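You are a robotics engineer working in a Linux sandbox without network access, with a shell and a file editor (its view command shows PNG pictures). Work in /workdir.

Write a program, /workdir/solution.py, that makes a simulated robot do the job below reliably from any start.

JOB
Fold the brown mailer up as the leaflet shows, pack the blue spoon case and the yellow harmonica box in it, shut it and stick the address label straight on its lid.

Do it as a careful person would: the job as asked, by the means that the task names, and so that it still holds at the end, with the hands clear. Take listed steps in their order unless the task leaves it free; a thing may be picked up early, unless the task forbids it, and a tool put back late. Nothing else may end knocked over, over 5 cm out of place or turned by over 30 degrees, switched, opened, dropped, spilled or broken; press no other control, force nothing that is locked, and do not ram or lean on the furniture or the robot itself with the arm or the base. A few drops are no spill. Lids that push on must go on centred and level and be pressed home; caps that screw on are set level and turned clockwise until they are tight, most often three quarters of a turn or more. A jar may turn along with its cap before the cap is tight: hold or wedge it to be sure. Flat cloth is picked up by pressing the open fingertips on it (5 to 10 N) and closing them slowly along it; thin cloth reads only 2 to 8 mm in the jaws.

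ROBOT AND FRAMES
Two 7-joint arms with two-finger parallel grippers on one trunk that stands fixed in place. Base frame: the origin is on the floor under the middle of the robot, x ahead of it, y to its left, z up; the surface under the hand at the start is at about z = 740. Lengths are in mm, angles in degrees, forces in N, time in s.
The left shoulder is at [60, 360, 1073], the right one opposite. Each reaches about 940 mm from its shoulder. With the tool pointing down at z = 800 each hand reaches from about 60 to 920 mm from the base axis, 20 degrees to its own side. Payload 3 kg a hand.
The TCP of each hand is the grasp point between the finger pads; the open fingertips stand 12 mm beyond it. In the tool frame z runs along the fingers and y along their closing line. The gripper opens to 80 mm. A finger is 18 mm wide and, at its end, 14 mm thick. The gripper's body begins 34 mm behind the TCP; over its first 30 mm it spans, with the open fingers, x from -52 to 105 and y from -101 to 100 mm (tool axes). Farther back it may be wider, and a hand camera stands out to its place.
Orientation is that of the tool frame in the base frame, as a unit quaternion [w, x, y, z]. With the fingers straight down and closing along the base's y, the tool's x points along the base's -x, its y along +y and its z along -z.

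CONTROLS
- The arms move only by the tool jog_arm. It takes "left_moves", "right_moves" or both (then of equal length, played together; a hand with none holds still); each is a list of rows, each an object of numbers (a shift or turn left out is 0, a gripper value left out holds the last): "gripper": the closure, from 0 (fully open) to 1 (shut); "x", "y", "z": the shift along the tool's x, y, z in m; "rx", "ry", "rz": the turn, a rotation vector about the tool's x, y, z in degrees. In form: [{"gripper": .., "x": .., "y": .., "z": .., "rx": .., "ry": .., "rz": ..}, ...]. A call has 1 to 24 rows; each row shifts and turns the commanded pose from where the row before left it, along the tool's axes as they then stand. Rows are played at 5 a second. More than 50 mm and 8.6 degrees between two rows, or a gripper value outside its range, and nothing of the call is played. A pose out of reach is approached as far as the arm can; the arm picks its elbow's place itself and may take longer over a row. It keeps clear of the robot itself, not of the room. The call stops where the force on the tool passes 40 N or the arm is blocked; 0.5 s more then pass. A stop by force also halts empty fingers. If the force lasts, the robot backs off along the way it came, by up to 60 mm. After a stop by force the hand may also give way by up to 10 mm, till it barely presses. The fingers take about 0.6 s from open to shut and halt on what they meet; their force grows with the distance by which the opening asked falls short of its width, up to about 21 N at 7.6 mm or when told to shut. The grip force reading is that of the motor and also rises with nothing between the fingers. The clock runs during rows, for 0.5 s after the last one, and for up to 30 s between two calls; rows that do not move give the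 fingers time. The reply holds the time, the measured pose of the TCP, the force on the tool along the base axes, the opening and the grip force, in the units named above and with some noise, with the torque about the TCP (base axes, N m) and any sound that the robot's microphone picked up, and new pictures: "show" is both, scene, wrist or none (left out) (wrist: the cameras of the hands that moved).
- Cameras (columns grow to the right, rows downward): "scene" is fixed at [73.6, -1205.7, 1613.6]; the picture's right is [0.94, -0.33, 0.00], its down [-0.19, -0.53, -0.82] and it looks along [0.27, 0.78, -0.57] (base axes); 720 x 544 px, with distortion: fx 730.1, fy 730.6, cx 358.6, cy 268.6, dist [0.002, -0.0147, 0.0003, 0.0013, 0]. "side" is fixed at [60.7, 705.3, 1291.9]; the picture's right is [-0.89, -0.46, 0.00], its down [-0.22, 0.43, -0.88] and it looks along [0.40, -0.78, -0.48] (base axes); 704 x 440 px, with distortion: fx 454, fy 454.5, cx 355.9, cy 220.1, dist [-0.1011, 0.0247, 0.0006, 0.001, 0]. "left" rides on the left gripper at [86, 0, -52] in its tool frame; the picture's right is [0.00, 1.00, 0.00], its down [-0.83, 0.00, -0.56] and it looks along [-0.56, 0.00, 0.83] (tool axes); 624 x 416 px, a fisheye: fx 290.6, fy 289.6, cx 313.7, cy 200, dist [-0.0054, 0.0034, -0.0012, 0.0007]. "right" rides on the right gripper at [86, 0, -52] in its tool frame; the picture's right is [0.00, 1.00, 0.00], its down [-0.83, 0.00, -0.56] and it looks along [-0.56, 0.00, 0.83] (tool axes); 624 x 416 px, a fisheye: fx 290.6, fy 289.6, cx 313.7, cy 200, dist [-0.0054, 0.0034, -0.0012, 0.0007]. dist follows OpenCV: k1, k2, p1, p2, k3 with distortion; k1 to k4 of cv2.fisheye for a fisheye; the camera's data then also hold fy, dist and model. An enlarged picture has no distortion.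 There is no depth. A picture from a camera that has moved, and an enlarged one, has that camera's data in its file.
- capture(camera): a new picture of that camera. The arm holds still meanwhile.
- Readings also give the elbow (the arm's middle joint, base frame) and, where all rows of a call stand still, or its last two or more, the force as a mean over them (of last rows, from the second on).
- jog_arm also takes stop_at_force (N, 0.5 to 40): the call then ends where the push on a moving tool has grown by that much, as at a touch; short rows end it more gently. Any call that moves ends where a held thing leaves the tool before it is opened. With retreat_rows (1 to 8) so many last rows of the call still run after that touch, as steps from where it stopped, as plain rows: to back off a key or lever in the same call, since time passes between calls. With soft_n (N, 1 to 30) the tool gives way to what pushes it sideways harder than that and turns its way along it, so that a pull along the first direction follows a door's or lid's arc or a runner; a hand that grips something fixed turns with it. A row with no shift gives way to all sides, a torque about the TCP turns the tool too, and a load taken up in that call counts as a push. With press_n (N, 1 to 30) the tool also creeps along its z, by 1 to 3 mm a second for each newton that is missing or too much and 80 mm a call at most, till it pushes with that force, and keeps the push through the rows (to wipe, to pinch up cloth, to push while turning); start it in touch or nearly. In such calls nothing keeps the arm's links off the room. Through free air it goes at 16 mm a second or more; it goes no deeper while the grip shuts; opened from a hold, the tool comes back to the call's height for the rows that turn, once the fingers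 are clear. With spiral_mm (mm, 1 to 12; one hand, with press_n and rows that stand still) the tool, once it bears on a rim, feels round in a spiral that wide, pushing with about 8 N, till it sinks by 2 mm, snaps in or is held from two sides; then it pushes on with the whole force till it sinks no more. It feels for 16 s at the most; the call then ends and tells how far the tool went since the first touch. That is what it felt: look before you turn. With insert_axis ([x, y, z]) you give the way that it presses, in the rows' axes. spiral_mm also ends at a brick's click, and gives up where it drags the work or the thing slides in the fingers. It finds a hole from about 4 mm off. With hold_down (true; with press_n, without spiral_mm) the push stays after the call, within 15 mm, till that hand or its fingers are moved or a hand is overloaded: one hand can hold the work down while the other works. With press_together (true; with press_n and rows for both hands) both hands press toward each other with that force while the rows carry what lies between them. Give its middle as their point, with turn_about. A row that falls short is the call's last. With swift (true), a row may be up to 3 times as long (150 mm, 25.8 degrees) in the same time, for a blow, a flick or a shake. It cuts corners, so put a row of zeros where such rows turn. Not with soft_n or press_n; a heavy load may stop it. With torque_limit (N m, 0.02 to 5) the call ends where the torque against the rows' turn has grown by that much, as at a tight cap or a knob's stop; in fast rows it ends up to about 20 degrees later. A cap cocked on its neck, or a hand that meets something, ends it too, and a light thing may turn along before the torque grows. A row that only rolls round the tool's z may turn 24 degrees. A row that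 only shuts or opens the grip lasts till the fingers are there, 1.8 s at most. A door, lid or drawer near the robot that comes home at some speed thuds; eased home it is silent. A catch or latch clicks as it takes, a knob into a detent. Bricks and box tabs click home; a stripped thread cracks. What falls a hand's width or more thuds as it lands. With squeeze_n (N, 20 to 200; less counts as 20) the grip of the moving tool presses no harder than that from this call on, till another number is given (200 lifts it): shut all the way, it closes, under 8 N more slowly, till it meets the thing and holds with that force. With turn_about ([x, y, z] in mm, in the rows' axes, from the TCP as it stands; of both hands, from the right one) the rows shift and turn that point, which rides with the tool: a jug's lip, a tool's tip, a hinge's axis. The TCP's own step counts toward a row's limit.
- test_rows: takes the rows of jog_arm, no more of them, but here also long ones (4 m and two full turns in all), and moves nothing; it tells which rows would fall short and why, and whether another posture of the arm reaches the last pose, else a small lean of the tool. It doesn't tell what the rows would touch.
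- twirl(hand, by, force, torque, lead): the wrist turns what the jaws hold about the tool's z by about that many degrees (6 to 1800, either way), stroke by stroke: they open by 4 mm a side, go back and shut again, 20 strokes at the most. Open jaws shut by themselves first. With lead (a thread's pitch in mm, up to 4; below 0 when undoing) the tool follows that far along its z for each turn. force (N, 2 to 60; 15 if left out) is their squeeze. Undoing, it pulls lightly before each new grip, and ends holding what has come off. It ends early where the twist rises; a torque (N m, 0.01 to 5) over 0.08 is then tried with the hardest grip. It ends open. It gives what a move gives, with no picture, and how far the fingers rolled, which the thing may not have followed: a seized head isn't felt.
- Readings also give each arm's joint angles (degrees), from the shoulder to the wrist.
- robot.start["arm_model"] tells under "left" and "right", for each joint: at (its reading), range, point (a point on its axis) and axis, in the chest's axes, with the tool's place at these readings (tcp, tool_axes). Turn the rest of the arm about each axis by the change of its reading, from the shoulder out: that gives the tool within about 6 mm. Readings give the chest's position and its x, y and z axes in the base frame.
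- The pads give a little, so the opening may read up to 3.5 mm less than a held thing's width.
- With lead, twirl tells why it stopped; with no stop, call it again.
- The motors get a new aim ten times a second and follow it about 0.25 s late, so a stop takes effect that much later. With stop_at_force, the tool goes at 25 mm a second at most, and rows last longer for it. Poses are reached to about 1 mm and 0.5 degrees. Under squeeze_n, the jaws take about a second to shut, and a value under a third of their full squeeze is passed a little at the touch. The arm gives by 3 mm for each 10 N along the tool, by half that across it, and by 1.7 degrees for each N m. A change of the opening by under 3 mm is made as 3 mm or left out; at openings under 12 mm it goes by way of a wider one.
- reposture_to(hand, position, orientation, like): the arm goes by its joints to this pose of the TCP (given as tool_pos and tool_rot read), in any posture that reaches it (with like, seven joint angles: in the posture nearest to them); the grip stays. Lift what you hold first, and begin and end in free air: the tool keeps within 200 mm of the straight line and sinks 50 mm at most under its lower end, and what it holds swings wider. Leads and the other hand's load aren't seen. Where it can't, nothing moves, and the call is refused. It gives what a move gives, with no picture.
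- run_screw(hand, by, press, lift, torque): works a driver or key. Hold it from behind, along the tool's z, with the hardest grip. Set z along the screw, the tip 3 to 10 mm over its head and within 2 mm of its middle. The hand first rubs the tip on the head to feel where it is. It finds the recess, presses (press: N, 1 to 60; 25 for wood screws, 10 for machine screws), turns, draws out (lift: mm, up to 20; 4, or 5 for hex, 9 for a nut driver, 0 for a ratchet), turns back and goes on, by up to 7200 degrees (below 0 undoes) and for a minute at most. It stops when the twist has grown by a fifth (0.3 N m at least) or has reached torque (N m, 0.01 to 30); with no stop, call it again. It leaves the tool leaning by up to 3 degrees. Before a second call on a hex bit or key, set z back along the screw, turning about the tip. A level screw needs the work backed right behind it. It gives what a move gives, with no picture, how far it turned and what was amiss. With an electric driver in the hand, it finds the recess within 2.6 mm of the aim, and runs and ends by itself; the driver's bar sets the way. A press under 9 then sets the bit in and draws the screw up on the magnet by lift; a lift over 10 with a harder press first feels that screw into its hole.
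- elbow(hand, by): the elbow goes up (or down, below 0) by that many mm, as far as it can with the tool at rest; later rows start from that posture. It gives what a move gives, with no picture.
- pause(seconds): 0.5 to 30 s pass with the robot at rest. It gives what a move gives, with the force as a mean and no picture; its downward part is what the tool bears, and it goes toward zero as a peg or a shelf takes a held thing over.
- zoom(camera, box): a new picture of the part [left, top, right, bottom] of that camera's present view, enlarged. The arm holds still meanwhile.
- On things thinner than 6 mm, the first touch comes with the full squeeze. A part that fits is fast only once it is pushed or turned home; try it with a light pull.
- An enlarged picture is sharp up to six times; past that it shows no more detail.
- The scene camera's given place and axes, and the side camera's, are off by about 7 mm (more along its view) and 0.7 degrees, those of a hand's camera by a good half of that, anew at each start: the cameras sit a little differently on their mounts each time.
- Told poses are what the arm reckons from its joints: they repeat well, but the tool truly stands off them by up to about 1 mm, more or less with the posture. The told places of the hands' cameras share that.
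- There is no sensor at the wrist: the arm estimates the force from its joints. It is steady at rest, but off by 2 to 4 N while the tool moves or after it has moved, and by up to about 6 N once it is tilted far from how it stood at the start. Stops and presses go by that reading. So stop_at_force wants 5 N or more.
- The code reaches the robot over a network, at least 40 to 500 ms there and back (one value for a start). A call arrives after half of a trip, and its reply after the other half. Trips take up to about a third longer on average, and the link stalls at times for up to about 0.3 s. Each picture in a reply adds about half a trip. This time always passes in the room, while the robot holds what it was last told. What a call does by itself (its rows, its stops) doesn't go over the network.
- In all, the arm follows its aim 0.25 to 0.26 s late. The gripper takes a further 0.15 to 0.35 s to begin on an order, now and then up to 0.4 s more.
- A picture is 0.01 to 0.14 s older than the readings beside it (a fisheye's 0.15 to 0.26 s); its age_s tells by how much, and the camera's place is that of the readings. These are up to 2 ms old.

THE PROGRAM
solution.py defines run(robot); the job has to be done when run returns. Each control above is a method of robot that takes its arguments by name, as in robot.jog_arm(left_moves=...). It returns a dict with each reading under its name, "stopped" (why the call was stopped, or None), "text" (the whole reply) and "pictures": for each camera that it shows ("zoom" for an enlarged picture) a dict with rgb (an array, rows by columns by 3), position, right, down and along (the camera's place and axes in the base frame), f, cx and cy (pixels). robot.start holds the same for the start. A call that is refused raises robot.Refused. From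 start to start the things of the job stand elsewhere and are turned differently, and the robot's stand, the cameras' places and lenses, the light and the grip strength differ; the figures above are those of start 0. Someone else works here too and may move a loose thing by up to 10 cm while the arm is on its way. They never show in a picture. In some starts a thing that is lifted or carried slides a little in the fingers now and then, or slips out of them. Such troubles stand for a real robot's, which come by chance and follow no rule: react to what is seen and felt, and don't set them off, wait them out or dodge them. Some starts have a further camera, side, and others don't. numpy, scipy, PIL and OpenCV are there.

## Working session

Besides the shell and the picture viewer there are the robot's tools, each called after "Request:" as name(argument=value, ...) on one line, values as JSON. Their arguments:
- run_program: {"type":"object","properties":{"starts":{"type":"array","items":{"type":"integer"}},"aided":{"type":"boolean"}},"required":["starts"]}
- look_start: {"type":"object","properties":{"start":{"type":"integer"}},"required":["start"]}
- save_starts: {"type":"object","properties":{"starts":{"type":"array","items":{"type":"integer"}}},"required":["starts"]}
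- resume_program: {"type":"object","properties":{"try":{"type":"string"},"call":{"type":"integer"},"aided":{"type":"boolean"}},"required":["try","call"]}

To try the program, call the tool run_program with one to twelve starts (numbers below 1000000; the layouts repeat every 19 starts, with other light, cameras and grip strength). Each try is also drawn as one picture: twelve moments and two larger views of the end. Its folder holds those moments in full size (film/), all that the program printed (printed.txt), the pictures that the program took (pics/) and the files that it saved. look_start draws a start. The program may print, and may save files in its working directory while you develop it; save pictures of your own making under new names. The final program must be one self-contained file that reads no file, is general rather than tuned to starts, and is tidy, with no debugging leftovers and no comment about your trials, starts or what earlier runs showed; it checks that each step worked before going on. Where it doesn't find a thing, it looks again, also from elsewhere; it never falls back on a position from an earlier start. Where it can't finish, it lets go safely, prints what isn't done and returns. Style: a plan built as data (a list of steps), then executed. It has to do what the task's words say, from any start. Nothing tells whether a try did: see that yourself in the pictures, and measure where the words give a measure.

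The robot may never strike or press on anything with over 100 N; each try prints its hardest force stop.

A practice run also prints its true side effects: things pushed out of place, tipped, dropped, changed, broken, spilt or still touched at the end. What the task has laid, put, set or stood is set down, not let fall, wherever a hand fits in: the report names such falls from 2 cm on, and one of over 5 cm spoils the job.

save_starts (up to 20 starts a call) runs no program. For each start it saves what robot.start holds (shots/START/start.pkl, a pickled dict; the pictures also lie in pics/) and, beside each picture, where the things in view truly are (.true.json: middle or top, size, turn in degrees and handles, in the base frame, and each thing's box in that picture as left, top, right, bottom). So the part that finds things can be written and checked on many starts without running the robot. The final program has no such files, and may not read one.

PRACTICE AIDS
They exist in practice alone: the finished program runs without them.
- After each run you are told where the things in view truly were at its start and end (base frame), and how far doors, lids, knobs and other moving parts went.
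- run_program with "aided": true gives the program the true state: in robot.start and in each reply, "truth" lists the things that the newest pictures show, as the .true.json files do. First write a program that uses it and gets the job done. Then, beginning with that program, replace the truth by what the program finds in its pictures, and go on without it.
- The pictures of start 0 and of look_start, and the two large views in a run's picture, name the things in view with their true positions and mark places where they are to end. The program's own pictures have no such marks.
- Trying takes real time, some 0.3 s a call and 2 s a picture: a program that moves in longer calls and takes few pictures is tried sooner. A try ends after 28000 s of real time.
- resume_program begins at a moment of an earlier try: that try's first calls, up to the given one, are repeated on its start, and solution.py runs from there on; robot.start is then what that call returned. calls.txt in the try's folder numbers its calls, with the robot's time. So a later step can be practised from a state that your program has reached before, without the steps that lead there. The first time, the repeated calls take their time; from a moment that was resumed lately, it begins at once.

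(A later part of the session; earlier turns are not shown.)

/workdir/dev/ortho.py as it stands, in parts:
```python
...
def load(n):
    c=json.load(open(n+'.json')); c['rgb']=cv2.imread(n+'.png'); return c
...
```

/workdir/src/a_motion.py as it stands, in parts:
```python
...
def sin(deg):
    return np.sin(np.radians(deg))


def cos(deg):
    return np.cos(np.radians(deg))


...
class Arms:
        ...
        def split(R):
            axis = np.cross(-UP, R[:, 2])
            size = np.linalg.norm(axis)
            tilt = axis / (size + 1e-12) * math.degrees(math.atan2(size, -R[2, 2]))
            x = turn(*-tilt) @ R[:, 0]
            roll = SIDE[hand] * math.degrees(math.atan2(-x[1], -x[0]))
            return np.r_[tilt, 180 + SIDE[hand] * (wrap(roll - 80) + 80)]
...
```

```bash
cd /workdir; cat src/s1.py src/s2.py src/s3.py src/s4.py src/t6.py
```

```text
def arc(hinge, radius, angle, sign):
    return hinge[0] + sign * radius * cos(angle), hinge[1] + radius * sin(angle)
def span(a, b, step):
    return np.linspace(a, b, max(1, math.ceil(abs(b - a) / step)) + 1)
ramp = np.interp

def front_wall(g, F):
    hold = lambda dz: F.tool((0, 30, BOARD + dz), -90, (0, 42), 60, (-9, 0, TIP))
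    push = lambda v, z, t=0: F.tool((0, v, z), -90, (0, -t), 0, (-9, 0, TIP))
    g.travel({'right': hold(20), 'left': push(-131, 20)}, 860)
    g.move({'right': [hold(4)], 'left': [push(-131, 4)]}, step=10)
    g.move({'right': [hold(-4.5)], 'left': [push(-131, -3)]}, step=.7); g.log('down', F, 0)
    z0 = F.local(g.pose('left').p)[2] - TIP; z = z0
    g.move({'left': [push(-131, z)]}, step=.7)
    while F.local(g.pose('left').p)[2] - TIP < z0 + .25:
        z += .3; g.move({'left': [push(-131, z)]})
    v = -131
    while (F.R.T @ g.force('left'))[1] > -9 and v < -105:
        v += 2.5; g.move({'left': [push(v, z)]}, step=.8)
    hv = F.local(g.pose('left').p)[1] + 9 + 59; r = hv - v
    A = lambda a: push(*arc((hv, z), r, a, -1))
    g.move({'left': [A(a) for a in (1.5, 3, 6, 10, 15, 20, 25, 30, 35, 40, 44)]}); g.log('lift', F, 'scene')
    g.move({'left': [A(a) for a in (38, 32, 26)] + [push(*arc((hv, z), 62, 20, -1)), push(hv-68, 18)]})
    Q = lambda a: push(*arc((hv - 5, BOARD), ramp(a, [0, 40, 70], [50, 50, 44]), a, -1), ramp(a,[70,130],[20,30]))
    g.move({'left': [push(hv-68, 10, 20), push(hv-56, 9, 20)] + [Q(a) for a in span(12, 164, 6)]})
    g.call('pause', seconds=3); g.log('over', F, 'scene')
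    g.move({'left': [Q(a) for a in span(156, 70, 8)]})
    g.move({'right': [hold(8)]}, step=3); g.log('front', F, 'scene')

def drag(g, F, G):
    dz = {h: 3 for h in HANDS}
    at = lambda H, d=0: {h: [H.tool((128, 0, BOARD + dz[h] + d), -45, (9, -9), 0, (9, 0, TIP), SIDE[h])] for h in HANDS}
    g.travel({h: p[0] for h, p in at(F, 15).items()}, 860); g.move(at(F), step=6)
    f0 = {h: g.force(h)[2] for h in HANDS}
    dz = {h: -1 for h in HANDS}; g.move(at(F), step=.8)
    for k in range(2):
        for h in HANDS: dz[h] += (g.force(h)[2] - f0[h] - 5) / 3.3
        g.move(at(F), step=.8)
    way = [Frame(*(F.origin + (G.origin - F.origin) * f)[:2], F.yaw + (G.yaw - F.yaw) * f) for f in np.linspace(0, 1.1, 7)[1:]]
    g.move({h: [at(H)[h][0] for H in way] for h in HANDS}, step=8); g.move(at(way[-1], 5), step=1.5); g.move(at(way[-1], 100)); g.log('dragged', G, 'scene')

LEAN = [0]
def grip(F, s, width=0, wall=90, dz=0):
    return F.tipped((0, -64, 1.4), u=90 - wall).tool((76, -64, 47 + dz), 0, (LEAN[0], 0), width, (0, 0, 0), s)

def pinch(g, F, s, other):
    h = HAND[s]
    g.travel({h: grip(F, s, 40, 90, 40), HAND[-s]: other}, 880)
    g.move({h: [grip(F, s, 40, 90)]}, step=15); g.move({h: [grip(F, s, 0, 90)]}); g.call('pause', seconds=.5); g.log('pinch', F, 'scene', q=True)

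def back_wall(g, F, s):
    h, o = HAND[s], HAND[-s]
    P = lambda u, v, z, lean, cam=0: F.tool((u, v, z), cam, (lean * cos(cam), lean * sin(cam)), 0, side=s)
    G = lambda a: F.tipped((-s * 160, 0, 0), v=-s * a)
    g.move({h: [P(115, 270, 60, 25), P(112, 270, 14, 25)], o: [grip(G(7), -s), grip(G(15), -s)]}, step=15); g.log('roll', F, q=True)
    g.move({h: [P(84, 270, 16, 28), P(79, 270, 30, 38)]}, step=6)
    def A(e):
        v, z = arc((64, 1.4), 203, e, 1)
        return P(79, v + 18 * sin(e), z - 27, 38)
    g.move({h: [A(e) for e in span(16.5, 21, 1)], o: [grip(G(a), -s, 0, 112 - 1.5 * a) for a in (12.5, 10, 7.5, 5, 2.5, 0)]}); g.log('under', F)
    g.move({h: [A(e) for e in span(21, 45, 1.5)]}); g.log('45', F)
    g.move({h: [A(e) for e in span(45, 68, 1.5)]}); g.log('68', F, q=True)
    v, z = arc((64, 1.4), 203, 68, 1)
    W = lambda a: F.tool((-30, *arc((65, 1.4), 53, a, 1)), 90, (0, ramp(a, [90, 140], [45, 28])), 0, (-9, 0, TIP), s)
    g.move({h: [P(79 - 20 * f, v + 17 - 16 * f, z - 27 - 20 * f, 38 + 7 * f, 90 * f) for f in span(0, 1, .1)]}); g.log('yawed', F, q=True)
    g.move({h: [P(-10, 108, 70, 45, 90), W(62)]}, step=12); g.log('wedge', F, q=True)
    g.move({h: [W(a) for a in span(62, 112, 5)], o: [grip(F, -s, 0, a) for a in np.linspace(112, 80, 11)]}); g.log('112', F)
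    g.move({h: [W(a) for a in span(112, 144, 4)]}); g.call('pause', seconds=3); g.log('148', F, q=True)
    g.move({h: [W(a) for a in span(140, 68, 8)], o: [grip(F, -s, 0, a) for a in np.linspace(80, 89, 10)]}); g.log('back', F)
    g.move({h: [P(-10, 130, 35, 45, 90), P(190, 130, 45, 45, 90)]}); g.log('out', F)

def carry(g, F, G, s):
    h = HAND[s]
    way = [Frame(*(F.origin + (G.origin - F.origin) * f)[:2], F.yaw + (G.yaw - F.yaw) * f) for f in np.linspace(0, 1, 5)]
    g.move({h: [grip(H, s, 0, 89, 1.5) for H in way] + [grip(G, s, 0, 89)]}, step=15); g.log('carried', G, q=True)

BACK_EAR = [(190, 108, 70, -10, 25, 8), (190, 108, 22, -10, 25, 8), (148, 108, 22, -10, 25, 8), (149, 83, 26, -10, 25, 8), (147, 66, 31, -20, 22, 5),
            (139, 52, 35, -30, 18, 3), (126, 41, 37, -40, 15, 0), (110, 35, 37, -48, 12, 0), (94, 35, 37, -58, 8, 0),
            (79, 41, 36, -70, 5, 0), (68, 54, 34, -80, 5, 0), (68, 58, 33, -80, 5, 0)]
FRONT_EAR = [(u, v, z, 0, 10, 0) for u, v, z in [(137, -116, 80), (137, -116, 35), (148, -76, 35), (146, -53, 35), (136, -37, 35), (120, -26, 35),
            (106, -22, 35), (96, -20, 35), (84, -21, 35), (71, -27, 35), (68, -31, 35)]]

def ears(g, F, s):
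    h = HAND[s]
    for name, way, off in (('back', BACK_EAR, 6), ('front', FRONT_EAR, 5)):
        P = [F.tool((u, v, z), cam, lean, 0, side=s) for u, v, z, cam, *lean in way]
        g.travel({h: P[0]}, 850); g.call('elbow', hand=h, by=200)
        g.move({h: P[1:off + 2]}, step=12); g.log('90', F, q=True)
        g.move({h: P[off + 2:]}, step=8); g.call('pause', seconds=3); g.log(name, F, q=True)
        g.move({h: P[:off - 1:-1] + [P[off]._replace(p=P[off].p + F.R @ (s * 20, 0, 60))]}); g.log('free', F)

def ear_grip(F, s, width=0, wall=95, dz=0):
    return F.tipped((0, 64, 1.4), u=wall - 90).tool((100, 28, 43 + dz), -90, (0, -8), width, (0, 0, 0), s)

def take_ear(g, F, s):
    h = HAND[s]
    g.travel({h: ear_grip(F, s, 36, 59, 40)._replace(p=F.world((s * 100, 30, 110)))}, 850)
    g.move({h: [ear_grip(F, s, 36, 59, 25), ear_grip(F, s, 36, 59)]}, step=12); g.log('at ear', F, q=True)
    g.move({h: [ear_grip(F, s, 0, 59)]})
    g.move({h: [ear_grip(F, s, 0, a) for a in span(59, 97, 4)]}); g.log('righted', F, q=True)

def free_ear(g, F, s):
    h = HAND[s]
    g.move({h: [ear_grip(F, s, 30, 97)]}); g.move({h: [ear_grip(F, s, 30, 97, 40), F.tool((170, -10, 130), -60, (15, -10), 0, side=s)]}); g.log('freed', F)

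def let_go(g, F, s):
    h = HAND[s]
    g.move({h: [grip(F, s, 0, 92)]}); g.move({h: [grip(F, s, 36, 90)]}); g.move({h: [grip(F, s, 36, 90, 36), F.tool((200, -40, 90), 0, (20, 0), 36, side=s)]})

V = -24
def side_up(g, F, s, hold):
    h, o = HAND[s], HAND[-s]
    G = lambda a: hold(F.tipped((-s * 103, 0, 0), v=-s * a), -s)
    P = lambda u, z, cam, lean, w=0: F.tool((u, V, z), cam, (lean, 0), w, (0, w / 2, TIP), s)
    g.travel({h: P(255, 110, 0, 25)}, 860); g.call('elbow', hand=h, by=200)
    g.move({h: [P(255, 100, 0, 25), P(250, 90, 0, 25)], o: [G(12), G(24)]}, step=12); g.log('rolled', F, q=True)
    g.move({h: [P(212, 90, 0, 25), P(205, 108, 0, 25)]}, step=8)
    g.move({h: [P(197, 115, 0, 25), P(186, 111, 0, 25), P(177, 96, 0, 25), P(162, 86, 0, 25)], o: [G(18), G(12), G(6), G(0)]}, step=4); g.log('scooped', F)
    g.move({h: [P(147, 98, -30, 25), P(120, 108, -60, 30), P(87, 104, -90, 35)]}, step=5)
    g.move({h: [P(83, 100, -90, 36, 25), P(80, 96, -90, 36, 60)]}, step=5); g.log('open', F)
    g.move({h: [P(73, 85, -90, 35, 60), P(62, 65, -90, 32, 58)]}, step=4); g.log('180', F)
    g.move({h: [P(63, 54, -90, 26, 54), P(66, 43, -90, 22, 48)]}, step=3); g.log('210', F)

def side_down(g, F, s):
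    h = HAND[s]
    P = lambda u, z, lean, w=0: F.tool((u, V, z), -90, (lean, 0), w, (0, w / 2, TIP), s)
    g.move({h: [P(66, 30, 14, 44), P(73, 22, 5, 35)]}, step=3); g.log('240', F)
    g.move({h: [P(84, 18, 0, 23), P(90, 17.5, 0, 16)]}, step=2); g.log('260', F)
    g.move({h: [P(97.5, 17, 0, 4)]}); g.log('shut', F)
    g.move({h: [P(97.5, 11, 0, 4)]}, step=1); g.log('11', F)
    seat(g, F, s)

def seat(g, F, s):
    h = HAND[s]
    P = lambda z, w: F.tool((100, V, z), -90, (0, 0), w, side=s)
    g.move({h: [P(17, 16)]}); g.move({h: [P(10, 16)]}, step=1.5); g.log('seated', F)
    g.move({h: [P(20, 26)]}); g.move({h: [P(90, 26)]}); g.log('done', F)

def take_front(g, F, s):
    h = HAND[s]
    g.travel({h: grip(F, s, 36, 89, 40)}, 850)
    g.move({h: [grip(F, s, 36, 89)]}, step=15); g.move({h: [grip(F, s, 0, 89)]}); g.log('pinch', F, q=True)

def swap(g, F, s):
    """hand s takes the front wall over"""
    h, o = HAND[s], HAND[-s]
    g.move({o: [grip(F, -s, 40, 90)]}); g.move({o: [grip(F, -s, 40, 90, 50), F.tool((190, -30, 120), 0, (10, 0), 0, side=-s)]})
    LEAN[0] = 10
    g.travel({h: grip(F, s, 40, 90, 40)}, 860)
    g.move({h: [grip(F, s, 40, 90)]}, step=15); g.move({h: [grip(F, s, 0, 90)]}); g.move({h: [grip(F, s, 0, 90)]}); g.log('pinch', F, 'scene', q=True)

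TOP = 60.4
def lid(F, e):
    return F.tipped((0, 64, TOP), u=e)

def tuck_grip(F, s, e, up, width=0, dz=0):
    return lid(F, e).tipped((0, 188.7, TOP), u=up - e - 90).tool((52, 188.7, TOP + 36 + dz), 0, (8, 0), width, (0, 0, 0), s)

def lid_back(g, F, s):
    h = HAND[s]
    g.travel({h: tuck_grip(F, s, 76, 78, 70, 42)}, 1020); g.call('elbow', hand=h, by=200)
    g.move({h: [tuck_grip(F, s, 76, 78, 70)]}, step=15); g.move({h: [tuck_grip(F, s, 76, 78)]}); g.log('tuck', F, q=True)
    way = lambda a, b: [tuck_grip(F, s, e, ramp(e, [0, 76], [92, 78])) for e in span(a, b, 6)]
    g.move({h: way(76, 20)}); g.log('20', F)
    g.move({h: way(20, -22)}); g.call('pause', seconds=2); g.log('-22', F, q=True)
    g.move({h: way(-22, 5)}); g.log('5', F)

def wing(g, F, s):
    h = HAND[s]; L = lid(F, 5)
    P = lambda u, n, lean: L.tool((u, 64 + 78, TOP + n), 0, (lean, 0), 0, (-9, 0, TIP), s)
    g.travel({h: P(160, 30, 35)}, 870); g.call('elbow', hand=h, by=200)
    g.move({h: [P(155, -22, 35), P(128, -22, 35)]}, step=12); g.log('below', F, q=True)
    g.move({h: [P(127, 0, 35), P(122, 26, 35)]}, step=6); g.log('45', F)
    A = lambda a: P(*arc((92, 0), 39, a, 1), ramp(a, [45, 110, 160], [35, 25, 5]))
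    g.move({h: [A(a) for a in span(45, 120, 10)]}); g.log('120', F)
    g.move({h: [A(a) for a in span(120, 160, 8)]}); g.call('pause', seconds=3); g.log('160', F, q=True)
    g.view(f'w{s}', F.world((s * 60, 140, 80)), 180)
    g.move({h: [A(a) for a in span(150, 70, 10)] + [P(160, 80, 25)]}); g.log('free', F)

def tuck_swap(g, F, s):
    h, o = HAND[s], HAND[-s]
    g.move({o: [tuck_grip(F, -s, e, 92) for e in span(5, 25, 5)]})
    g.move({o: [tuck_grip(F, -s, 25, 92, 50)]}); g.move({o: [tuck_grip(F, -s, 25, 92, 50, 50), F.tool((200, 140, 170), 0, (20, 0), 0, side=-s)]}); g.log('loose', F)
    g.travel({h: tuck_grip(F, s, 25, 92, 60, 50)}, 950)
    g.move({h: [tuck_grip(F, s, 25, 92, 60)]}, step=15); g.move({h: [tuck_grip(F, s, 25, 92)]})
    g.move({h: [tuck_grip(F, s, e, 90) for e in span(25, 5, 5)]}); g.log('tuck', F, q=True)
def run(robot):
    g = Lab(robot); F = Frame(518, 2, -90); LEAN[0] = 10
    G = Frame(470, 0, -90); g.move({'left': [F.tool((190, -24, 130), -60, (10, 0), 0, side=-1)]}); carry(g, F, G, 1)
    lid_back(g, G, -1); let_go(g, G, 1); g.log('let go', G); wing(g, G, 1); tuck_swap(g, G, 1); wing(g, G, -1)
```

```bash
cd /workdir; ls runs | tail -5; ls runs/057_start10; cat runs/057_start10/printed.txt | cut -c1-260; tail -70 runs/057_start10/calls.txt | cut -c1-100 | awk 'NR%3==0'; cat dev/geo.py; cat dev/mont.py; cat dev/dry.py dev/pairs.py
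```

```text
053_start10
054_start10
055_start10
056_start10
057_start10
book.jsonl
calls.txt
film
film.png
pics
printed.txt
solution.py
w-1_scene.json
w-1_scene.png
w-1_side.json
w-1_side.png
w1_scene.json
w1_scene.png
w1_side.json
w1_side.png
[230] carried L[-193.5  24.2 141.8] F[1 1 0] w0 q[64  7 -43 145 31 29 -35] R[75. -64.5 48.3] F[0 1 0] w3 q[19 20 19 150 12  5 -65] box[-1 0 2] -90 0 lowal=90
[236] tuck   L[-51.2 101.1 216.7] F[2 -1 -1] w3 q[52 21 -27 109 25 62 -77] R[75.2 -64.4 48.2] F[0 0 2] w3 q[20 20 19 150 12  5 -65] box[-1 0 2] -90 0 tfla=1 rlwin=-1 lid=-13 bwal=89
[239] 20    L[-50.9 183.6 141.8] F[-1 2 5] w3 R[75.3 -64.8 48.3] F[1 -1 3] w3 box[0 0 2] -90 0 tfla=66 lid=-67 bwal=88
[243] -22   L[-51.1 179.  50.2] F[-1 1 3] w3 q[44 44 -18 102 34 35 -86] R[75.5 -65.  48.2] F[1 -1 2] w3 q[19 20 19 150 12  5 -65] box[0 -1 2] -90 0 tfla=113 lid=-111 bwal=89 fwal=90
[246] 5    L[-50.8 187.3 107.9] F[-2 1 1] w3 R[75.3 -64.6 48.3] F[1 0 0] w3 box[0 0 2] -90 0 tfla=86 lid=-84
[251] let go  L[-50.5 187.3 107.9] F[-1 0 -2] w3 R[202.8 -39.5 102.8] F[0 1 3] w36 box[0 -4 5] -90 3 lid=-82
[256] below  L[-51.8 187.7 107.5] F[-2 1 0] w3 q[46 39 -22 101 31 41 -84] R[142.1 143.4 50.7] F[2 1 0] w0 q[-4  36  23 120  57  23 -130] box[-1 -9 12] -90 9 lid=-76
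[259] 45    L[-50.8 187.1 107.6] F[0 -1 0] w3 R[135.2 139.2 98.4] F[1 2 -1] w0 box[1 -11 15] -90 11 rlwin=44 lid=-74
[262] 120   L[-50.8 187.2 107.3] F[-1 1 1] w2 R[85. 138.7 110.1] F[3 0 2] w0 box[0 -12 16] -90 12 rlwin=122 lid=-72
[266] 160   L[-51. 187.1 107.1] F[1 0 -1] w3 q[46 39 -22 101 30 42 -84] R[64.1 139.8 93.7] F[1 1 2] w0 q[17 31 10 116 -6 27 -59] box[-1 -13 17] -90 14 rlwin=160 lid=-70
[271] free   L[-50.9 187.2 107.1] F[1 0 1] w3 R[172.1 134.3 154.7] F[-1 1 1] w0 box[0 -14 19] -90 16 tfla=85 rlwin=94 lid=-68
[276] loose  L[-202.3 139.8 180.9] F[1 -1 -1] w0 R[172. 134.3 155.1] F[1 2 2] w0 box[1 -1 1] -90 0 tfla=64 lid=-65
[282] tuck   L[-202.4 139.8 181. ] F[0 0 0] w0 q[38  17 -26 123  40  44 -107] R[50. 188.2 109.2] F[0 0 2] w3 q[2 40 26 101 -15 40 -56] box[1 -7 10] -90 8 tfla=84 lid=-76
[287] below  L[-140.7 143.5  50.2] F[-1 -3 0] w0 q[29  35 -12 117  77  39 -139] R[50.5 188.7 109. ] F[1 1 3] w3 q[2 40 26 101 -15 40 -56] box[1 -8 11] -90 9 lid=-75
[290] 45    L[-134.  138.6  98. ] F[2 -1 0] w0 R[50.1 188.5 109.4] F[1 1 3] w3 box[0 -10 15] -90 10 lid=-74 llwin=43
[293] 120   L[-84.5 138.1 110. ] F[-2 1 0] w0 R[50.6 188.3 108.8] F[3 1 2] w3 box[2 -11 15] -89 11 lid=-73 llwin=125
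[297] 160   L[-63.3 139.2 92.5] F[0 0 1] w0 q[41 31 -12 116 18 28 -75] R[50.3 188.1 108.5] F[0 2 2] w3 q[2 40 26 101 -15 40 -56] box[1 -11 15] -90 13 lid=-71 llwin=164
[302] free   L[-170.7 133.6 153.7] F[0 -1 0] w0 R[50.2 188.1 108.9] F[-1 2 2] w3 box[1 -12 17] -90 14 lid=-69 llwin=97
235 385.5 s capture
238 389.7 s capture
241 395.8 s pause
244 399.1 s jog_arm
247 401.3 s jog_arm
250 404.9 s capture
253 409.9 s elbow
256 413.3 s capture
259 417.1 s capture
262 421.4 s capture
265 428.4 s capture
268 430.4 s zoom
271 434.8 s capture
274 441.7 s jog_arm
277 445.5 s jog_arm
280 451.0 s jog_arm
283 454.6 s jog_arm
286 458.7 s capture
289 462.5 s capture
292 466.4 s capture
295 473.8 s pause
298 475.4 s zoom
301 480.3 s capture
"""offline model of the mailer and the hand: clearances and sketches"""
import sys; sys.path.insert(0,'/workdir/dev')
exec(open('/workdir/src/a_motion.py').read()); exec(open('/workdir/src/b_frame.py').read())
from scipy.spatial import ConvexHull
np.set_printoptions(precision=1, suppress=True, linewidth=170)
def rect(a,b,c,d): return [(a,c),(b,c),(b,d),(a,d)]
PAN={'base':(None,None,rect(-103,103,-64,64)),
 'fw':('base',('v',-64,-1),rect(-100,100,-122.5,-64)),'bw':('base',('v',64,1),rect(-100,100,64,123)),
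 'lid':('bw',('v',123,1),rect(-92,92,123,247.7)),
 'tuck':('lid',('v',247.7,1),[(-88,247.7),(88,247.7),(88,278),(82,294),(66,300),(-66,300),(-82,294),(-88,278)])}
for n,s in (('r',1),('l',-1)):
    m=lambda P,t=1:[(s*a,t*b) for a,b in P]
    ear=[(100,66),(160,66),(160,105),(136,121),(100,121)]
    PAN[n+'fe']=('fw',('u',100*s,s),m(ear,-1)); PAN[n+'be']=('bw',('u',100*s,s),m(ear))
    PAN[n+'ow']=('base',('u',103.3*s,s),m(rect(103.3,162.3,-66,66))); PAN[n+'top']=(n+'ow',('u',162.3*s,s),m(rect(162.3,169.1,-61,61)))
    PAN[n+'iw']=(n+'top',('u',169.1*s,s),m([(169.1,-61),(226,-59),(226,-45),(229.5,-45),(229.5,-22),(226,-22),(226,22),(229.5,22),(229.5,45),(226,45),(226,59),(169.1,61)]))
    PAN[n+'wing']=('lid',('u',92*s,s),m([(92,241),(142,223),(142,182),(137,170),(126,150),(112,133),(92,126)]))
def fill(P,st=3):
    P=np.array(P,float); g=np.stack(np.meshgrid(np.arange(P[:,0].min(),P[:,0].max(),st),np.arange(P[:,1].min(),P[:,1].max(),st)),-1).reshape(-1,2)
    g=[p for p in g if cv2.pointPolygonTest(P.astype(np.float32),(float(p[0]),float(p[1])),False)>=0]
    e=[a+(b-a)*t for a,b in zip(P,np.roll(P,-1,0)) for t in np.linspace(0,1,int(np.linalg.norm(b-a)/2)+2)]
    return np.c_[np.array(g+e),np.full(len(g)+len(e),1.4)]
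PTS={k:fill(v[2]) for k,v in PAN.items()}
def frames(ang,B=None):
    T={'base':(np.eye(3),np.zeros(3)) if B is None else B}
    for k,(par,h,_) in PAN.items():
        if par is None: continue
        a=ang.get(k,0)*h[2]; R=turn(x=a) if h[0]=='v' else turn(y=-a); o=np.array([0,h[1],1.4] if h[0]=='v' else [h[1],0,1.4])
        Rp,tp=T[par]; T[k]=(Rp@R,tp+Rp@(o-R@o))
    return T
def cloud(ang,B=None):
    T=frames(ang,B); return {k:PTS[k]@T[k][0].T+T[k][1] for k in PAN}
def parts(w):
    box=lambda rows:np.array([(x,y,z) for z,xs,ys in rows for x in xs for y in ys],float)
    ring=lambda c,r,zs:np.array([(c[0]+r*cos(a),c[1]+r*sin(a),z) for a in range(0,360,30) for z in zs])
    P={}
    for n,s in (('f+',1),('f-',-1)):
        P[n]=box([(12,(-9,9),(s*w/2,s*(w/2+14))),(-18,(-10,10),(s*w/2,s*(w/2+26))),(-34,(-10.5,10.5),(s*w/2,s*(w/2+26)))])
    P['body']=box([(-34,(-20,20),(-100,100)),(-60,(-25,25),(-102,102)),(-88,(-32,32),(-102,102)),(-100,(-32,32),(-95,95))])
    c=np.array([(x,y,z) for x in(-16,16) for y in(-16,16) for z in (-16,16)])@turn(y=-34).T+[88,0,-55]
    P['cam']=c; P['arm']=box([(-62,(78,92),(-7,7)),(-105,(28,42),(-7,7))])
    P['l7']=ring((0,0),45,(-100,-160)); P['bump']=ring((50,0),26,(-110,-140)); P['l6']=ring((0,0),50,(-160,-270))
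    return P
_H={}
def hulls(w):
    w=round(w)
    if w not in _H: _H[w]={k:(v,ConvexHull(v).equations) for k,v in parts(w).items()}
    return _H[w]
F0=Frame(0,0,0); F0.origin=np.zeros(3)
def gaps(pose,ang,B=None,extra={},below=8):
    out=[]; C={**cloud(ang,B),**extra}
    for n,(V,E) in hulls(pose.width).items():
        z=(V@pose.R.T+pose.p)[:,2].min()
        if z<below: out.append((round(z),n,'table'))
        for k,P in C.items():
            d=((P-pose.p)@pose.R@E[:,:3].T+E[:,3]).max(1).min()-1.4
            if d<below: out.append((round(d),n,k))
    return sorted(out)
def say(tag,*a,**k): print(tag,' '.join(f'{n}/{p}:{d}' for d,n,p in gaps(*a,**k)))
def sketch(states,out='/tmp/v.png',views=((0,90),(0,0),(90,0)),s=.8,ctr=(0,30,70),size=330):
    rows=[]
    for poses,ang,B in states:
        r=[]
        for az,el in views:
            V=turn(z=az)@turn(x=-el); im=np.full((size,size,3),255,np.uint8)
            pr=lambda P:(((P-ctr)@V)[:,[0,2]]*[s,-s]+size/2).astype(np.int32)
            T=frames(ang,B)
            cv2.polylines(im,[pr(np.array([(-300,-300,0),(300,-300,0),(300,300,0),(-300,300,0)]))],True,(0,160,0))
            for k in PAN: cv2.polylines(im,[pr(np.c_[np.array(PAN[k][2]),np.full(len(PAN[k][2]),1.4)]@T[k][0].T+T[k][1])],True,(20,90,170),1,cv2.LINE_AA)
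            for p in poses:
                for n,v in parts(p.width).items(): cv2.polylines(im,[cv2.convexHull(pr(v@p.R.T+p.p))],True,(200,0,0) if n[0]=='f' else (90,90,90),1,cv2.LINE_AA)
            cv2.rectangle(im,(0,0),(size-1,size-1),(0,0,0)); r.append(im)
        rows.append(np.vstack(r))
    cv2.imwrite(out,np.hstack(rows))
ramp=np.interp
def gap_to(pose,P,names=('f+','f-')):
    H=hulls(pose.width); L=(P-pose.p)@pose.R
    return min((L@H[n][1][:,:3].T+H[n][1][:,3]).max(1).min() for n in names)-1.4
def contact(panel,at,ang,cam,lean,w=0,B=None,tip=(0,0,TIP),sign=-1):
    """tip centre so that the fingers just touch the panel from its outside, near its point `at`"""
    T=frames(ang,B)[panel]; p=T[0]@[*at,1.4]+T[1]; n=sign*T[0][:,2]; P=PTS[panel]@T[0].T+T[1]
    d=60.
    for i in range(60):
        pose=F0.tool(p+n*d,cam,lean,w,tip); g=gap_to(pose,P)
        if g<.1: break
        d-=max(g*.8,.1)
    return p+n*d,pose
import sys,cv2,numpy as np
def mont(files,out,cols=2,w=700,label=True):
    ims=[]
    for f in files:
        im=cv2.imread(f)
        if im is None: continue
        h=int(im.shape[0]*w/im.shape[1]); im=cv2.resize(im,(w,h),interpolation=cv2.INTER_AREA if w<im.shape[1] else cv2.INTER_CUBIC)
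        if label:
            t=f.split('/')[-1][:-4]; cv2.putText(im,t,(4,16),0,.55,(0,0,0),3); cv2.putText(im,t,(4,16),0,.55,(0,255,255),1)
        ims.append(im)
    rows=[]
    for i in range(0,len(ims),cols):
        r=ims[i:i+cols]; H=max(x.shape[0] for x in r); row=np.zeros((H,w*cols,3),np.uint8)
        for j,x in enumerate(r): row[:x.shape[0],j*w:(j+1)*w]=x
        rows.append(row)
    cv2.imwrite(out,np.vstack(rows))
if __name__=='__main__':
    mont(sys.argv[3:],'/tmp/v.png',int(sys.argv[1]),int(sys.argv[2]))
"""kinematic dry run of solution.py: joint limits and arm-to-arm gaps"""
import sys; sys.path.insert(0,'/workdir/dev')
from kin import *
import importlib.util, glob
def segd(a,b,c,d):
    t=np.linspace(0,1,9)[:,None]; P=a+(b-a)*t; e=d-c
    u=np.clip((P-c)@e/(e@e+1e-9),0,1)[:,None]; return np.linalg.norm(P-c-u*e,axis=1).min()
def caps(h,q):
    F=chain(h,q); P=lambda i,*p:(F[i]@[*p,1])[:3]
    return {'upper':(P(1,0,0,0),P(2,0,0,-70),62),'elbow':(P(3,0,0,-55),P(3,0,0,55),60),'fore':(P(3,-82.5,60,0),P(4,0,0,-220),62),
      'fore2':(P(4,0,30,-220),P(4,0,85,-20),42),'wrist':(P(5,0,0,-75),P(5,0,0,10),52),'w6':(P(5,88,35,0),P(5,88,-50,0),48),'w7':(P(6,0,0,50),P(6,0,0,90),48),
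      'w7b':(P(6,25,25,82),P(6,45,45,82),26),
      'hand':(P(7,0,-72,-88),P(7,0,72,-88),33),'hand2':(P(7,0,-80,-55),P(7,0,80,-55),22),'cam':(P(7,86,0,-52),P(7,40,0,-90),22)}
def gap(ql,qr):
    a,b=caps('left',ql),caps('right',qr)
    return min((segd(x[0],x[1],y[0],y[1])-x[2]-y[2],k,l) for k,x in a.items() for l,y in b.items())
class Dry:
    class Refused(Exception): pass
    def __init__(s,n):
        s.start=pickle.load(open(f'/workdir/shots/{n}/start.pkl','rb'))
        t=[]
        for f in glob.glob(f'/workdir/shots/{n}/pics/*.true.json'):
            j=json.load(open(f)); t+=j['things'] if isinstance(j,dict) else j
        s.start['truth']=t; s.q={h:np.array(s.start[h+'_joint angles']) for h in HANDS}; s.t=0
        s.cmd={h:(np.array(s.start[h+'_tool_pos']),quat(s.start[h+'_tool_rot'])) for h in HANDS}; s.w={h:80 for h in HANDS}; s.n=0
    def reply(s,**k):
        r={**s.start,'text':'','time':s.t,**k}
        for h in HANDS:
            p,R=s.cmd[h]; x,y,z,w=Rot.from_matrix(R).as_quat()
            r[h+'_tool_pos']=p; r[h+'_tool_rot']=[w,x,y,z]; r[h+'_joint angles']=s.q[h]; r[h+'_width']=s.w[h]
        return r
    def jog_arm(s,left_moves=None,right_moves=None,**k):
        mv={h:m for h,m in zip(HANDS,(left_moves,right_moves)) if m}; s.n+=1
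        worst=(1e9,); bad=[]
        for i in range(len(next(iter(mv.values())))):
            for h,m in mv.items():
                r=m[i]; p,R=s.cmd[h]; d=np.array([r.get(a,0) for a in 'xyz'])*1000; rv=np.array([r.get('r'+a,0) for a in 'xyz'])
                assert np.linalg.norm(d)<=50.01 and (np.linalg.norm(rv)<=8.6 or k.get('swift') or np.linalg.norm(rv[:2])<1e-6),(d,rv)
                s.cmd[h]=(p+R@d,R@Rot.from_rotvec(np.radians(rv)).as_matrix())
                if 'gripper' in r: s.w[h]=80*(1-r['gripper'])
                s.q[h],e=ik(h,s.q[h],*s.cmd[h])
                if e>1: bad.append((h,i,round(e),s.q[h].round()))
            worst=min(worst,gap(s.q['left'],s.q['right'])); s.t+=.2
        s.t+=.7
        if bad: print('  DRY short',s.n,bad[0],len(bad))
        if worst[0]<25: print('  DRY gap',s.n,worst)
        if '-v' in sys.argv: print('  DRY',s.n,{h:s.q[h].round() for h in mv},round(worst[0]),worst[1:])
        return s.reply()
    def capture(s,camera): return s.reply()
    def pause(s,seconds): return s.reply()
    def zoom(s,camera,box): return s.reply(pictures={'zoom':s.start['pictures']['scene']})
    def elbow(s,hand,by): return s.reply()
    def reposture_to(s,hand,position,orientation,like=None):
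        s.cmd[hand]=(np.array(position),quat(orientation)); s.q[hand],e=ik(hand,s.q[hand] if like is None else like,*s.cmd[hand],n=100); return s.reply()
if __name__=='__main__':
    import os
    sp=importlib.util.spec_from_file_location('sol','/workdir/solution.py'); m=importlib.util.module_from_spec(sp); sp.loader.exec_module(m)
    os.makedirs('/tmp/dry',exist_ok=True); os.chdir('/tmp/dry'); m.run(Dry(int(sys.argv[1])))
import sys; sys.path.insert(0,'/workdir/dev')
from dry import *
exec(open('/workdir/src/a_motion.py').read()); exec(open('/workdir/src/b_frame.py').read())
np.set_printoptions(precision=0,suppress=True,linewidth=170)
def pairs(ql,qr,n=4):
    a,b=caps('left',ql),caps('right',qr)
    return [(round(d),k,l) for d,k,l in sorted((segd(x[0],x[1],y[0],y[1])-x[2]-y[2],k,l) for k,x in a.items() for l,y in b.items())[:n]]
```

View /workdir/start0/pics/000_scene.png

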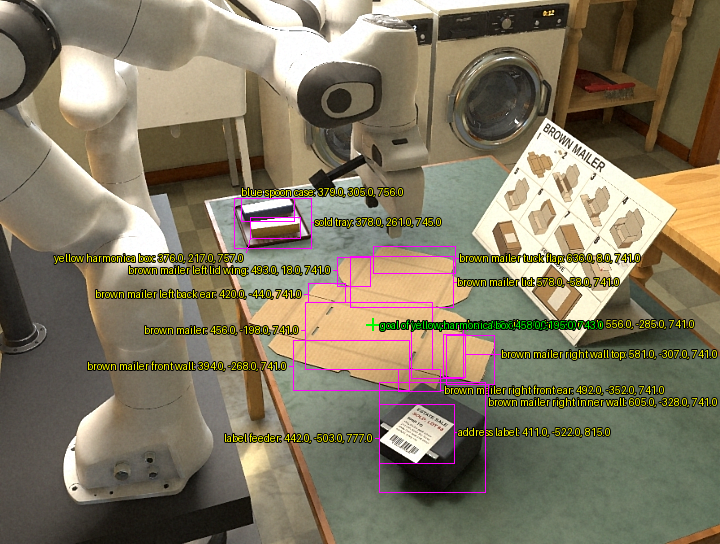

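```bash
cd /workdir; python3 dev/mont.py 2 600 runs/057_start10/w-1_scene.png runs/057_start10/w-1_side.png; ls pics | head -30; ls /tmp/*.png | head; cat shots/10/pics/000_scene.true.json | python3 -c "
import json,sys
j=json.load(sys.stdin)
t=j['things'] if isinstance(j,dict) else j
for x in t:
    if 'wall' in x['name'] or 'ear' in x['name']: continue
    print(x)
print([k for k in j] if isinstance(j,dict) else '')"
```

```text
/tmp/a.png
/tmp/b.png
/tmp/leaf.png
/tmp/m0.png
/tmp/m1.png
/tmp/v.png
{'name': 'brown mailer', 'centre': [423.0, 22.0, 741.0], 'size': [206.0, 128.0, 3.0], 'yaw': -108.0, 'tilt': 0, 'foot_top_z': [740.0, 743.0], 'box': [257, 183, 350, 278]}
{'name': 'blue spoon case', 'centre': [384.0, 392.0, 756.0], 'size': [120.0, 42.0, 22.0], 'yaw': -146.0, 'tilt': 0, 'foot_top_z': [745.0, 767.0], 'box': [178, 87, 236, 130]}
{'name': 'brown mailer inside', 'top': [426.0, 20.0, 743.0], 'size': [162.0, 101.0], 'yaw': -108.0}
{'name': 'yellow harmonica box', 'centre': [429.0, 317.0, 757.0], 'size': [110.0, 34.0, 24.0], 'yaw': -153.0, 'tilt': 0, 'foot_top_z': [745.0, 769.0], 'box': [214, 101, 271, 144]}
{'name': 'address label', 'centre': [398.0, -409.0, 815.0], 'size': [66.0, 95.0, 0.0], 'yaw': -118.0, 'tilt': 0, 'foot_top_z': [814.0, 816.0], 'box': [381, 397, 472, 453]}
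{'name': 'sold tray', 'centre': [406.0, 354.0, 745.0], 'size': [150.0, 190.0, 11.0], 'yaw': -149.0, 'tilt': 0, 'foot_top_z': [740.0, 751.0], 'box': [161, 86, 289, 157]}
{'name': 'mailer leaflet', 'centre': [856.0, -1.0, 873.0], 'size': [420.0, 193.0, 265.0], 'yaw': -94.0, 'tilt': 0, 'foot_top_z': [740.0, 1005.0], 'box': [437, 8, 704, 259]}
{'name': 'brown mailer tuck flap', 'centre': [683.0, -63.0, 741.0], 'handles': [[700.0, -68.0, 741.0]], 'moves': 'turns', 'axis': [-0.31, -0.95, 0.0], 'pivot': [658.0, -55.0, 741.0], 'now': -0.0, 'shut_open': [90.0, 0.0], 'box': [446, 180, 500, 254]}
{'name': 'brown mailer right lid wing', 'centre': [566.0, -144.0, 741.0], 'handles': [[573.0, -168.0, 741.0]], 'moves': 'turns', 'axis': [-0.95, 0.31, 0.0], 'pivot': [569.0, -123.0, 741.0], 'now': 0.0, 'shut_open': [90.0, 0.0], 'box': [390, 256, 466, 284]}
{'name': 'brown mailer lid', 'centre': [599.0, -35.0, 741.0], 'moves': 'turns', 'axis': [-0.31, -0.95, 0.0], 'pivot': [540.0, -16.0, 741.0], 'now': 0.0, 'shut_open': [90.0, 0.0], 'box': [371, 179, 471, 263]}
['time_s', 'things']
```

View /tmp/v.png

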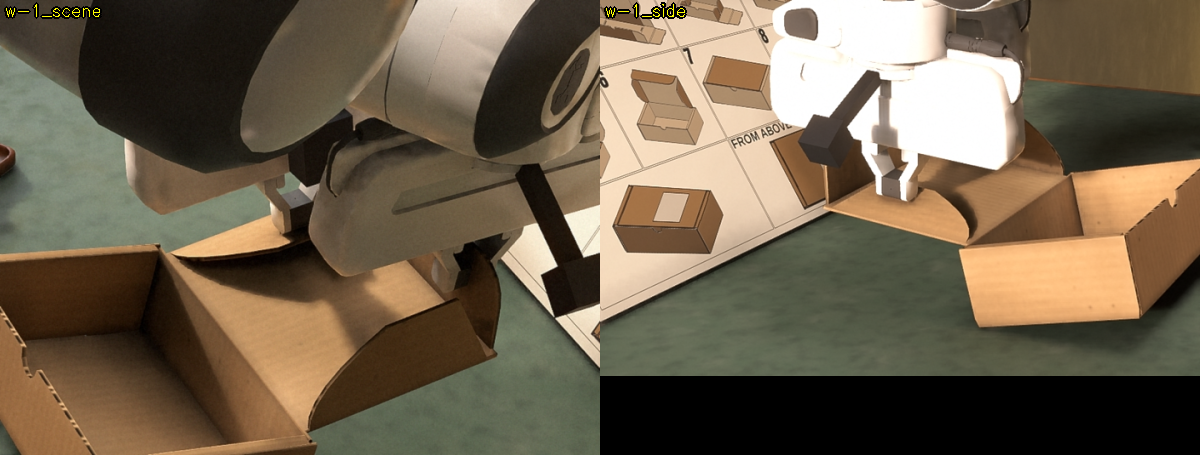

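```bash
cd /workdir; python3 - <<'E'
import json,glob,numpy as np
for n in range(19):
    T={}
    for f in glob.glob(f'shots/{n}/pics/*.true.json'):
        for x in json.load(open(f))['things']: T[x['name']]=x
    o=f'{n:2d} '
    for k in ('blue spoon case','yellow harmonica box','sold tray','address label','label feeder','brown mailer','mailer leaflet'):
        x=T.get(k)
        o+=f" {k.split()[0][:4]}({x['centre'][0]:.0f},{x['centre'][1]:.0f},{x['yaw']:.0f})" if x else f' {k[:4]}(-)'
    b,y=T['blue spoon case'],T['yellow harmonica box']
    d=np.array(y['centre'][:2])-b['centre'][:2]; a=np.radians(b['yaw'])
    print(o,'rel',round(d@[np.cos(a),np.sin(a)]),round(d@[-np.sin(a),np.cos(a)]), len(glob.glob(f'shots/{n}/pics/*.true.json')), b['size'], T['brown mailer']['size'], T['address label']['size'])
E
```

```text
 0  blue(379,305,-179) yell(376,217,174) sold(378,261,178) addr(411,-522,-59) labe(442,-503,-59) brow(456,-198,-41) mail(-) rel 5 88 4 [120.0, 42.0, 22.0] [206.0, 128.0, 3.0] [66.0, 95.0, 0.0]
 1  blue(525,376,158) yell(489,296,151) sold(507,336,155) addr(418,-453,-110) labe(451,-464,-110) brow(467,-89,-38) mail(-) rel 3 88 4 [120.0, 42.0, 22.0] [206.0, 128.0, 3.0] [66.0, 95.0, 0.0]
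 2  blue(537,272,67) yell(458,311,60) sold(497,292,64) addr(393,-478,-58) labe(423,-459,-58) brow(379,-101,-88) mail(-) rel 5 88 4 [120.0, 42.0, 22.0] [206.0, 128.0, 3.0] [66.0, 95.0, 0.0]
 3  blue(530,390,94) yell(442,388,87) sold(486,389,91) addr(354,-429,-58) labe(-) brow(431,33,-118) mail(-) rel 4 88 4 [120.0, 42.0, 22.0] [206.0, 128.0, 3.0] [66.0, 95.0, 0.0]
 4  blue(559,267,102) yell(473,253,95) sold(-) addr(430,-492,-96) labe(465,-496,-96) brow(523,-222,-7) mail(-) rel 4 87 4 [120.0, 42.0, 22.0] [206.0, 128.0, 3.0] [66.0, 95.0, 0.0]
 5  blue(344,321,-156) yell(376,239,-163) sold(360,280,-159) addr(327,-431,-115) labe(-) brow(354,-90,-118) mail(-) rel 4 88 4 [120.0, 42.0, 22.0] [206.0, 128.0, 3.0] [66.0, 95.0, 0.0]
 6  blue(615,371,49) yell(552,432,42) sold(584,402,46) addr(463,-417,-91) labe(499,-418,-91) brow(393,-62,-81) mail(-) rel 5 88 4 [120.0, 42.0, 22.0] [206.0, 128.0, 3.0] [66.0, 95.0, 0.0]
 7  blue(413,251,121) yell(335,210,114) sold(374,231,118) addr(451,-449,-122) labe(481,-468,-122) brow(401,-53,-136) mail(-) rel 5 88 4 [120.0, 42.0, 22.0] [206.0, 128.0, 3.0] [66.0, 95.0, 0.0]
 8  blue(463,241,94) yell(375,239,87) sold(419,240,91) addr(442,-494,-74) labe(-) brow(449,-86,-109) mail(-) rel 4 88 4 [120.0, 42.0, 22.0] [206.0, 128.0, 3.0] [66.0, 95.0, 0.0]
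 9  blue(438,250,121) yell(360,209,114) sold(-) addr(398,-475,-59) labe(429,-456,-59) brow(426,-93,-113) mail(-) rel 5 88 4 [120.0, 42.0, 22.0] [206.0, 128.0, 3.0] [66.0, 95.0, 0.0]
10  blue(384,392,-146) yell(429,317,-153) sold(406,354,-149) addr(398,-409,-118) labe(-) brow(423,22,-108) mail(856,-1,-94) rel 5 87 4 [120.0, 42.0, 22.0] [206.0, 128.0, 3.0] [66.0, 95.0, 0.0]
11  blue(464,211,-36) yell(519,280,-43) sold(491,246,-39) addr(540,-571,-71) labe(574,-560,-71) brow(482,-138,-60) mail(-) rel 4 88 4 [120.0, 42.0, 22.0] [206.0, 128.0, 3.0] [66.0, 95.0, 0.0]
12  blue(613,335,-63) yell(693,371,-70) sold(653,353,-66) addr(560,-475,-77) labe(-) brow(563,-29,-61) mail(-) rel 4 88 4 [120.0, 42.0, 22.0] [206.0, 128.0, 3.0] [66.0, 95.0, 0.0]
13  blue(570,223,60) yell(496,270,53) sold(533,246,57) addr(420,-470,-117) labe(-) brow(351,-23,-92) mail(-) rel 4 88 4 [120.0, 42.0, 22.0] [206.0, 128.0, 3.0] [66.0, 95.0, 0.0]
14  blue(450,367,145) yell(396,298,138) sold(423,332,142) addr(371,-423,-87) labe(406,-421,-87) brow(415,-95,-61) mail(-) rel 5 87 4 [120.0, 42.0, 22.0] [206.0, 128.0, 3.0] [66.0, 95.0, 0.0]
15  blue(513,204,-44) yell(577,265,-51) sold(-) addr(434,-564,-71) labe(468,-553,-71) brow(411,-217,-88) mail(-) rel 4 88 4 [120.0, 42.0, 22.0] [206.0, 128.0, 3.0] [66.0, 95.0, 0.0]
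16  blue(505,298,-72) yell(590,320,-79) sold(548,309,-75) addr(396,-412,-74) labe(430,-402,-74) brow(353,-74,-79) mail(-) rel 5 88 4 [120.0, 42.0, 22.0] [206.0, 128.0, 3.0] [66.0, 95.0, 0.0]
17  blue(376,442,-137) yell(433,375,-144) sold(404,408,-140) addr(376,-316,-69) labe(-) brow(382,49,-75) mail(841,40,-97) rel 4 88 4 [120.0, 42.0, 22.0] [206.0, 128.0, 3.0] [66.0, 95.0, 0.0]
18  blue(509,349,-132) yell(572,287,-139) sold(540,318,-135) addr(558,-388,-93) labe(593,-389,-93) brow(486,-87,-66) mail(-) rel 4 88 4 [120.0, 42.0, 22.0] [206.0, 128.0, 3.0] [66.0, 95.0, 0.0]
```

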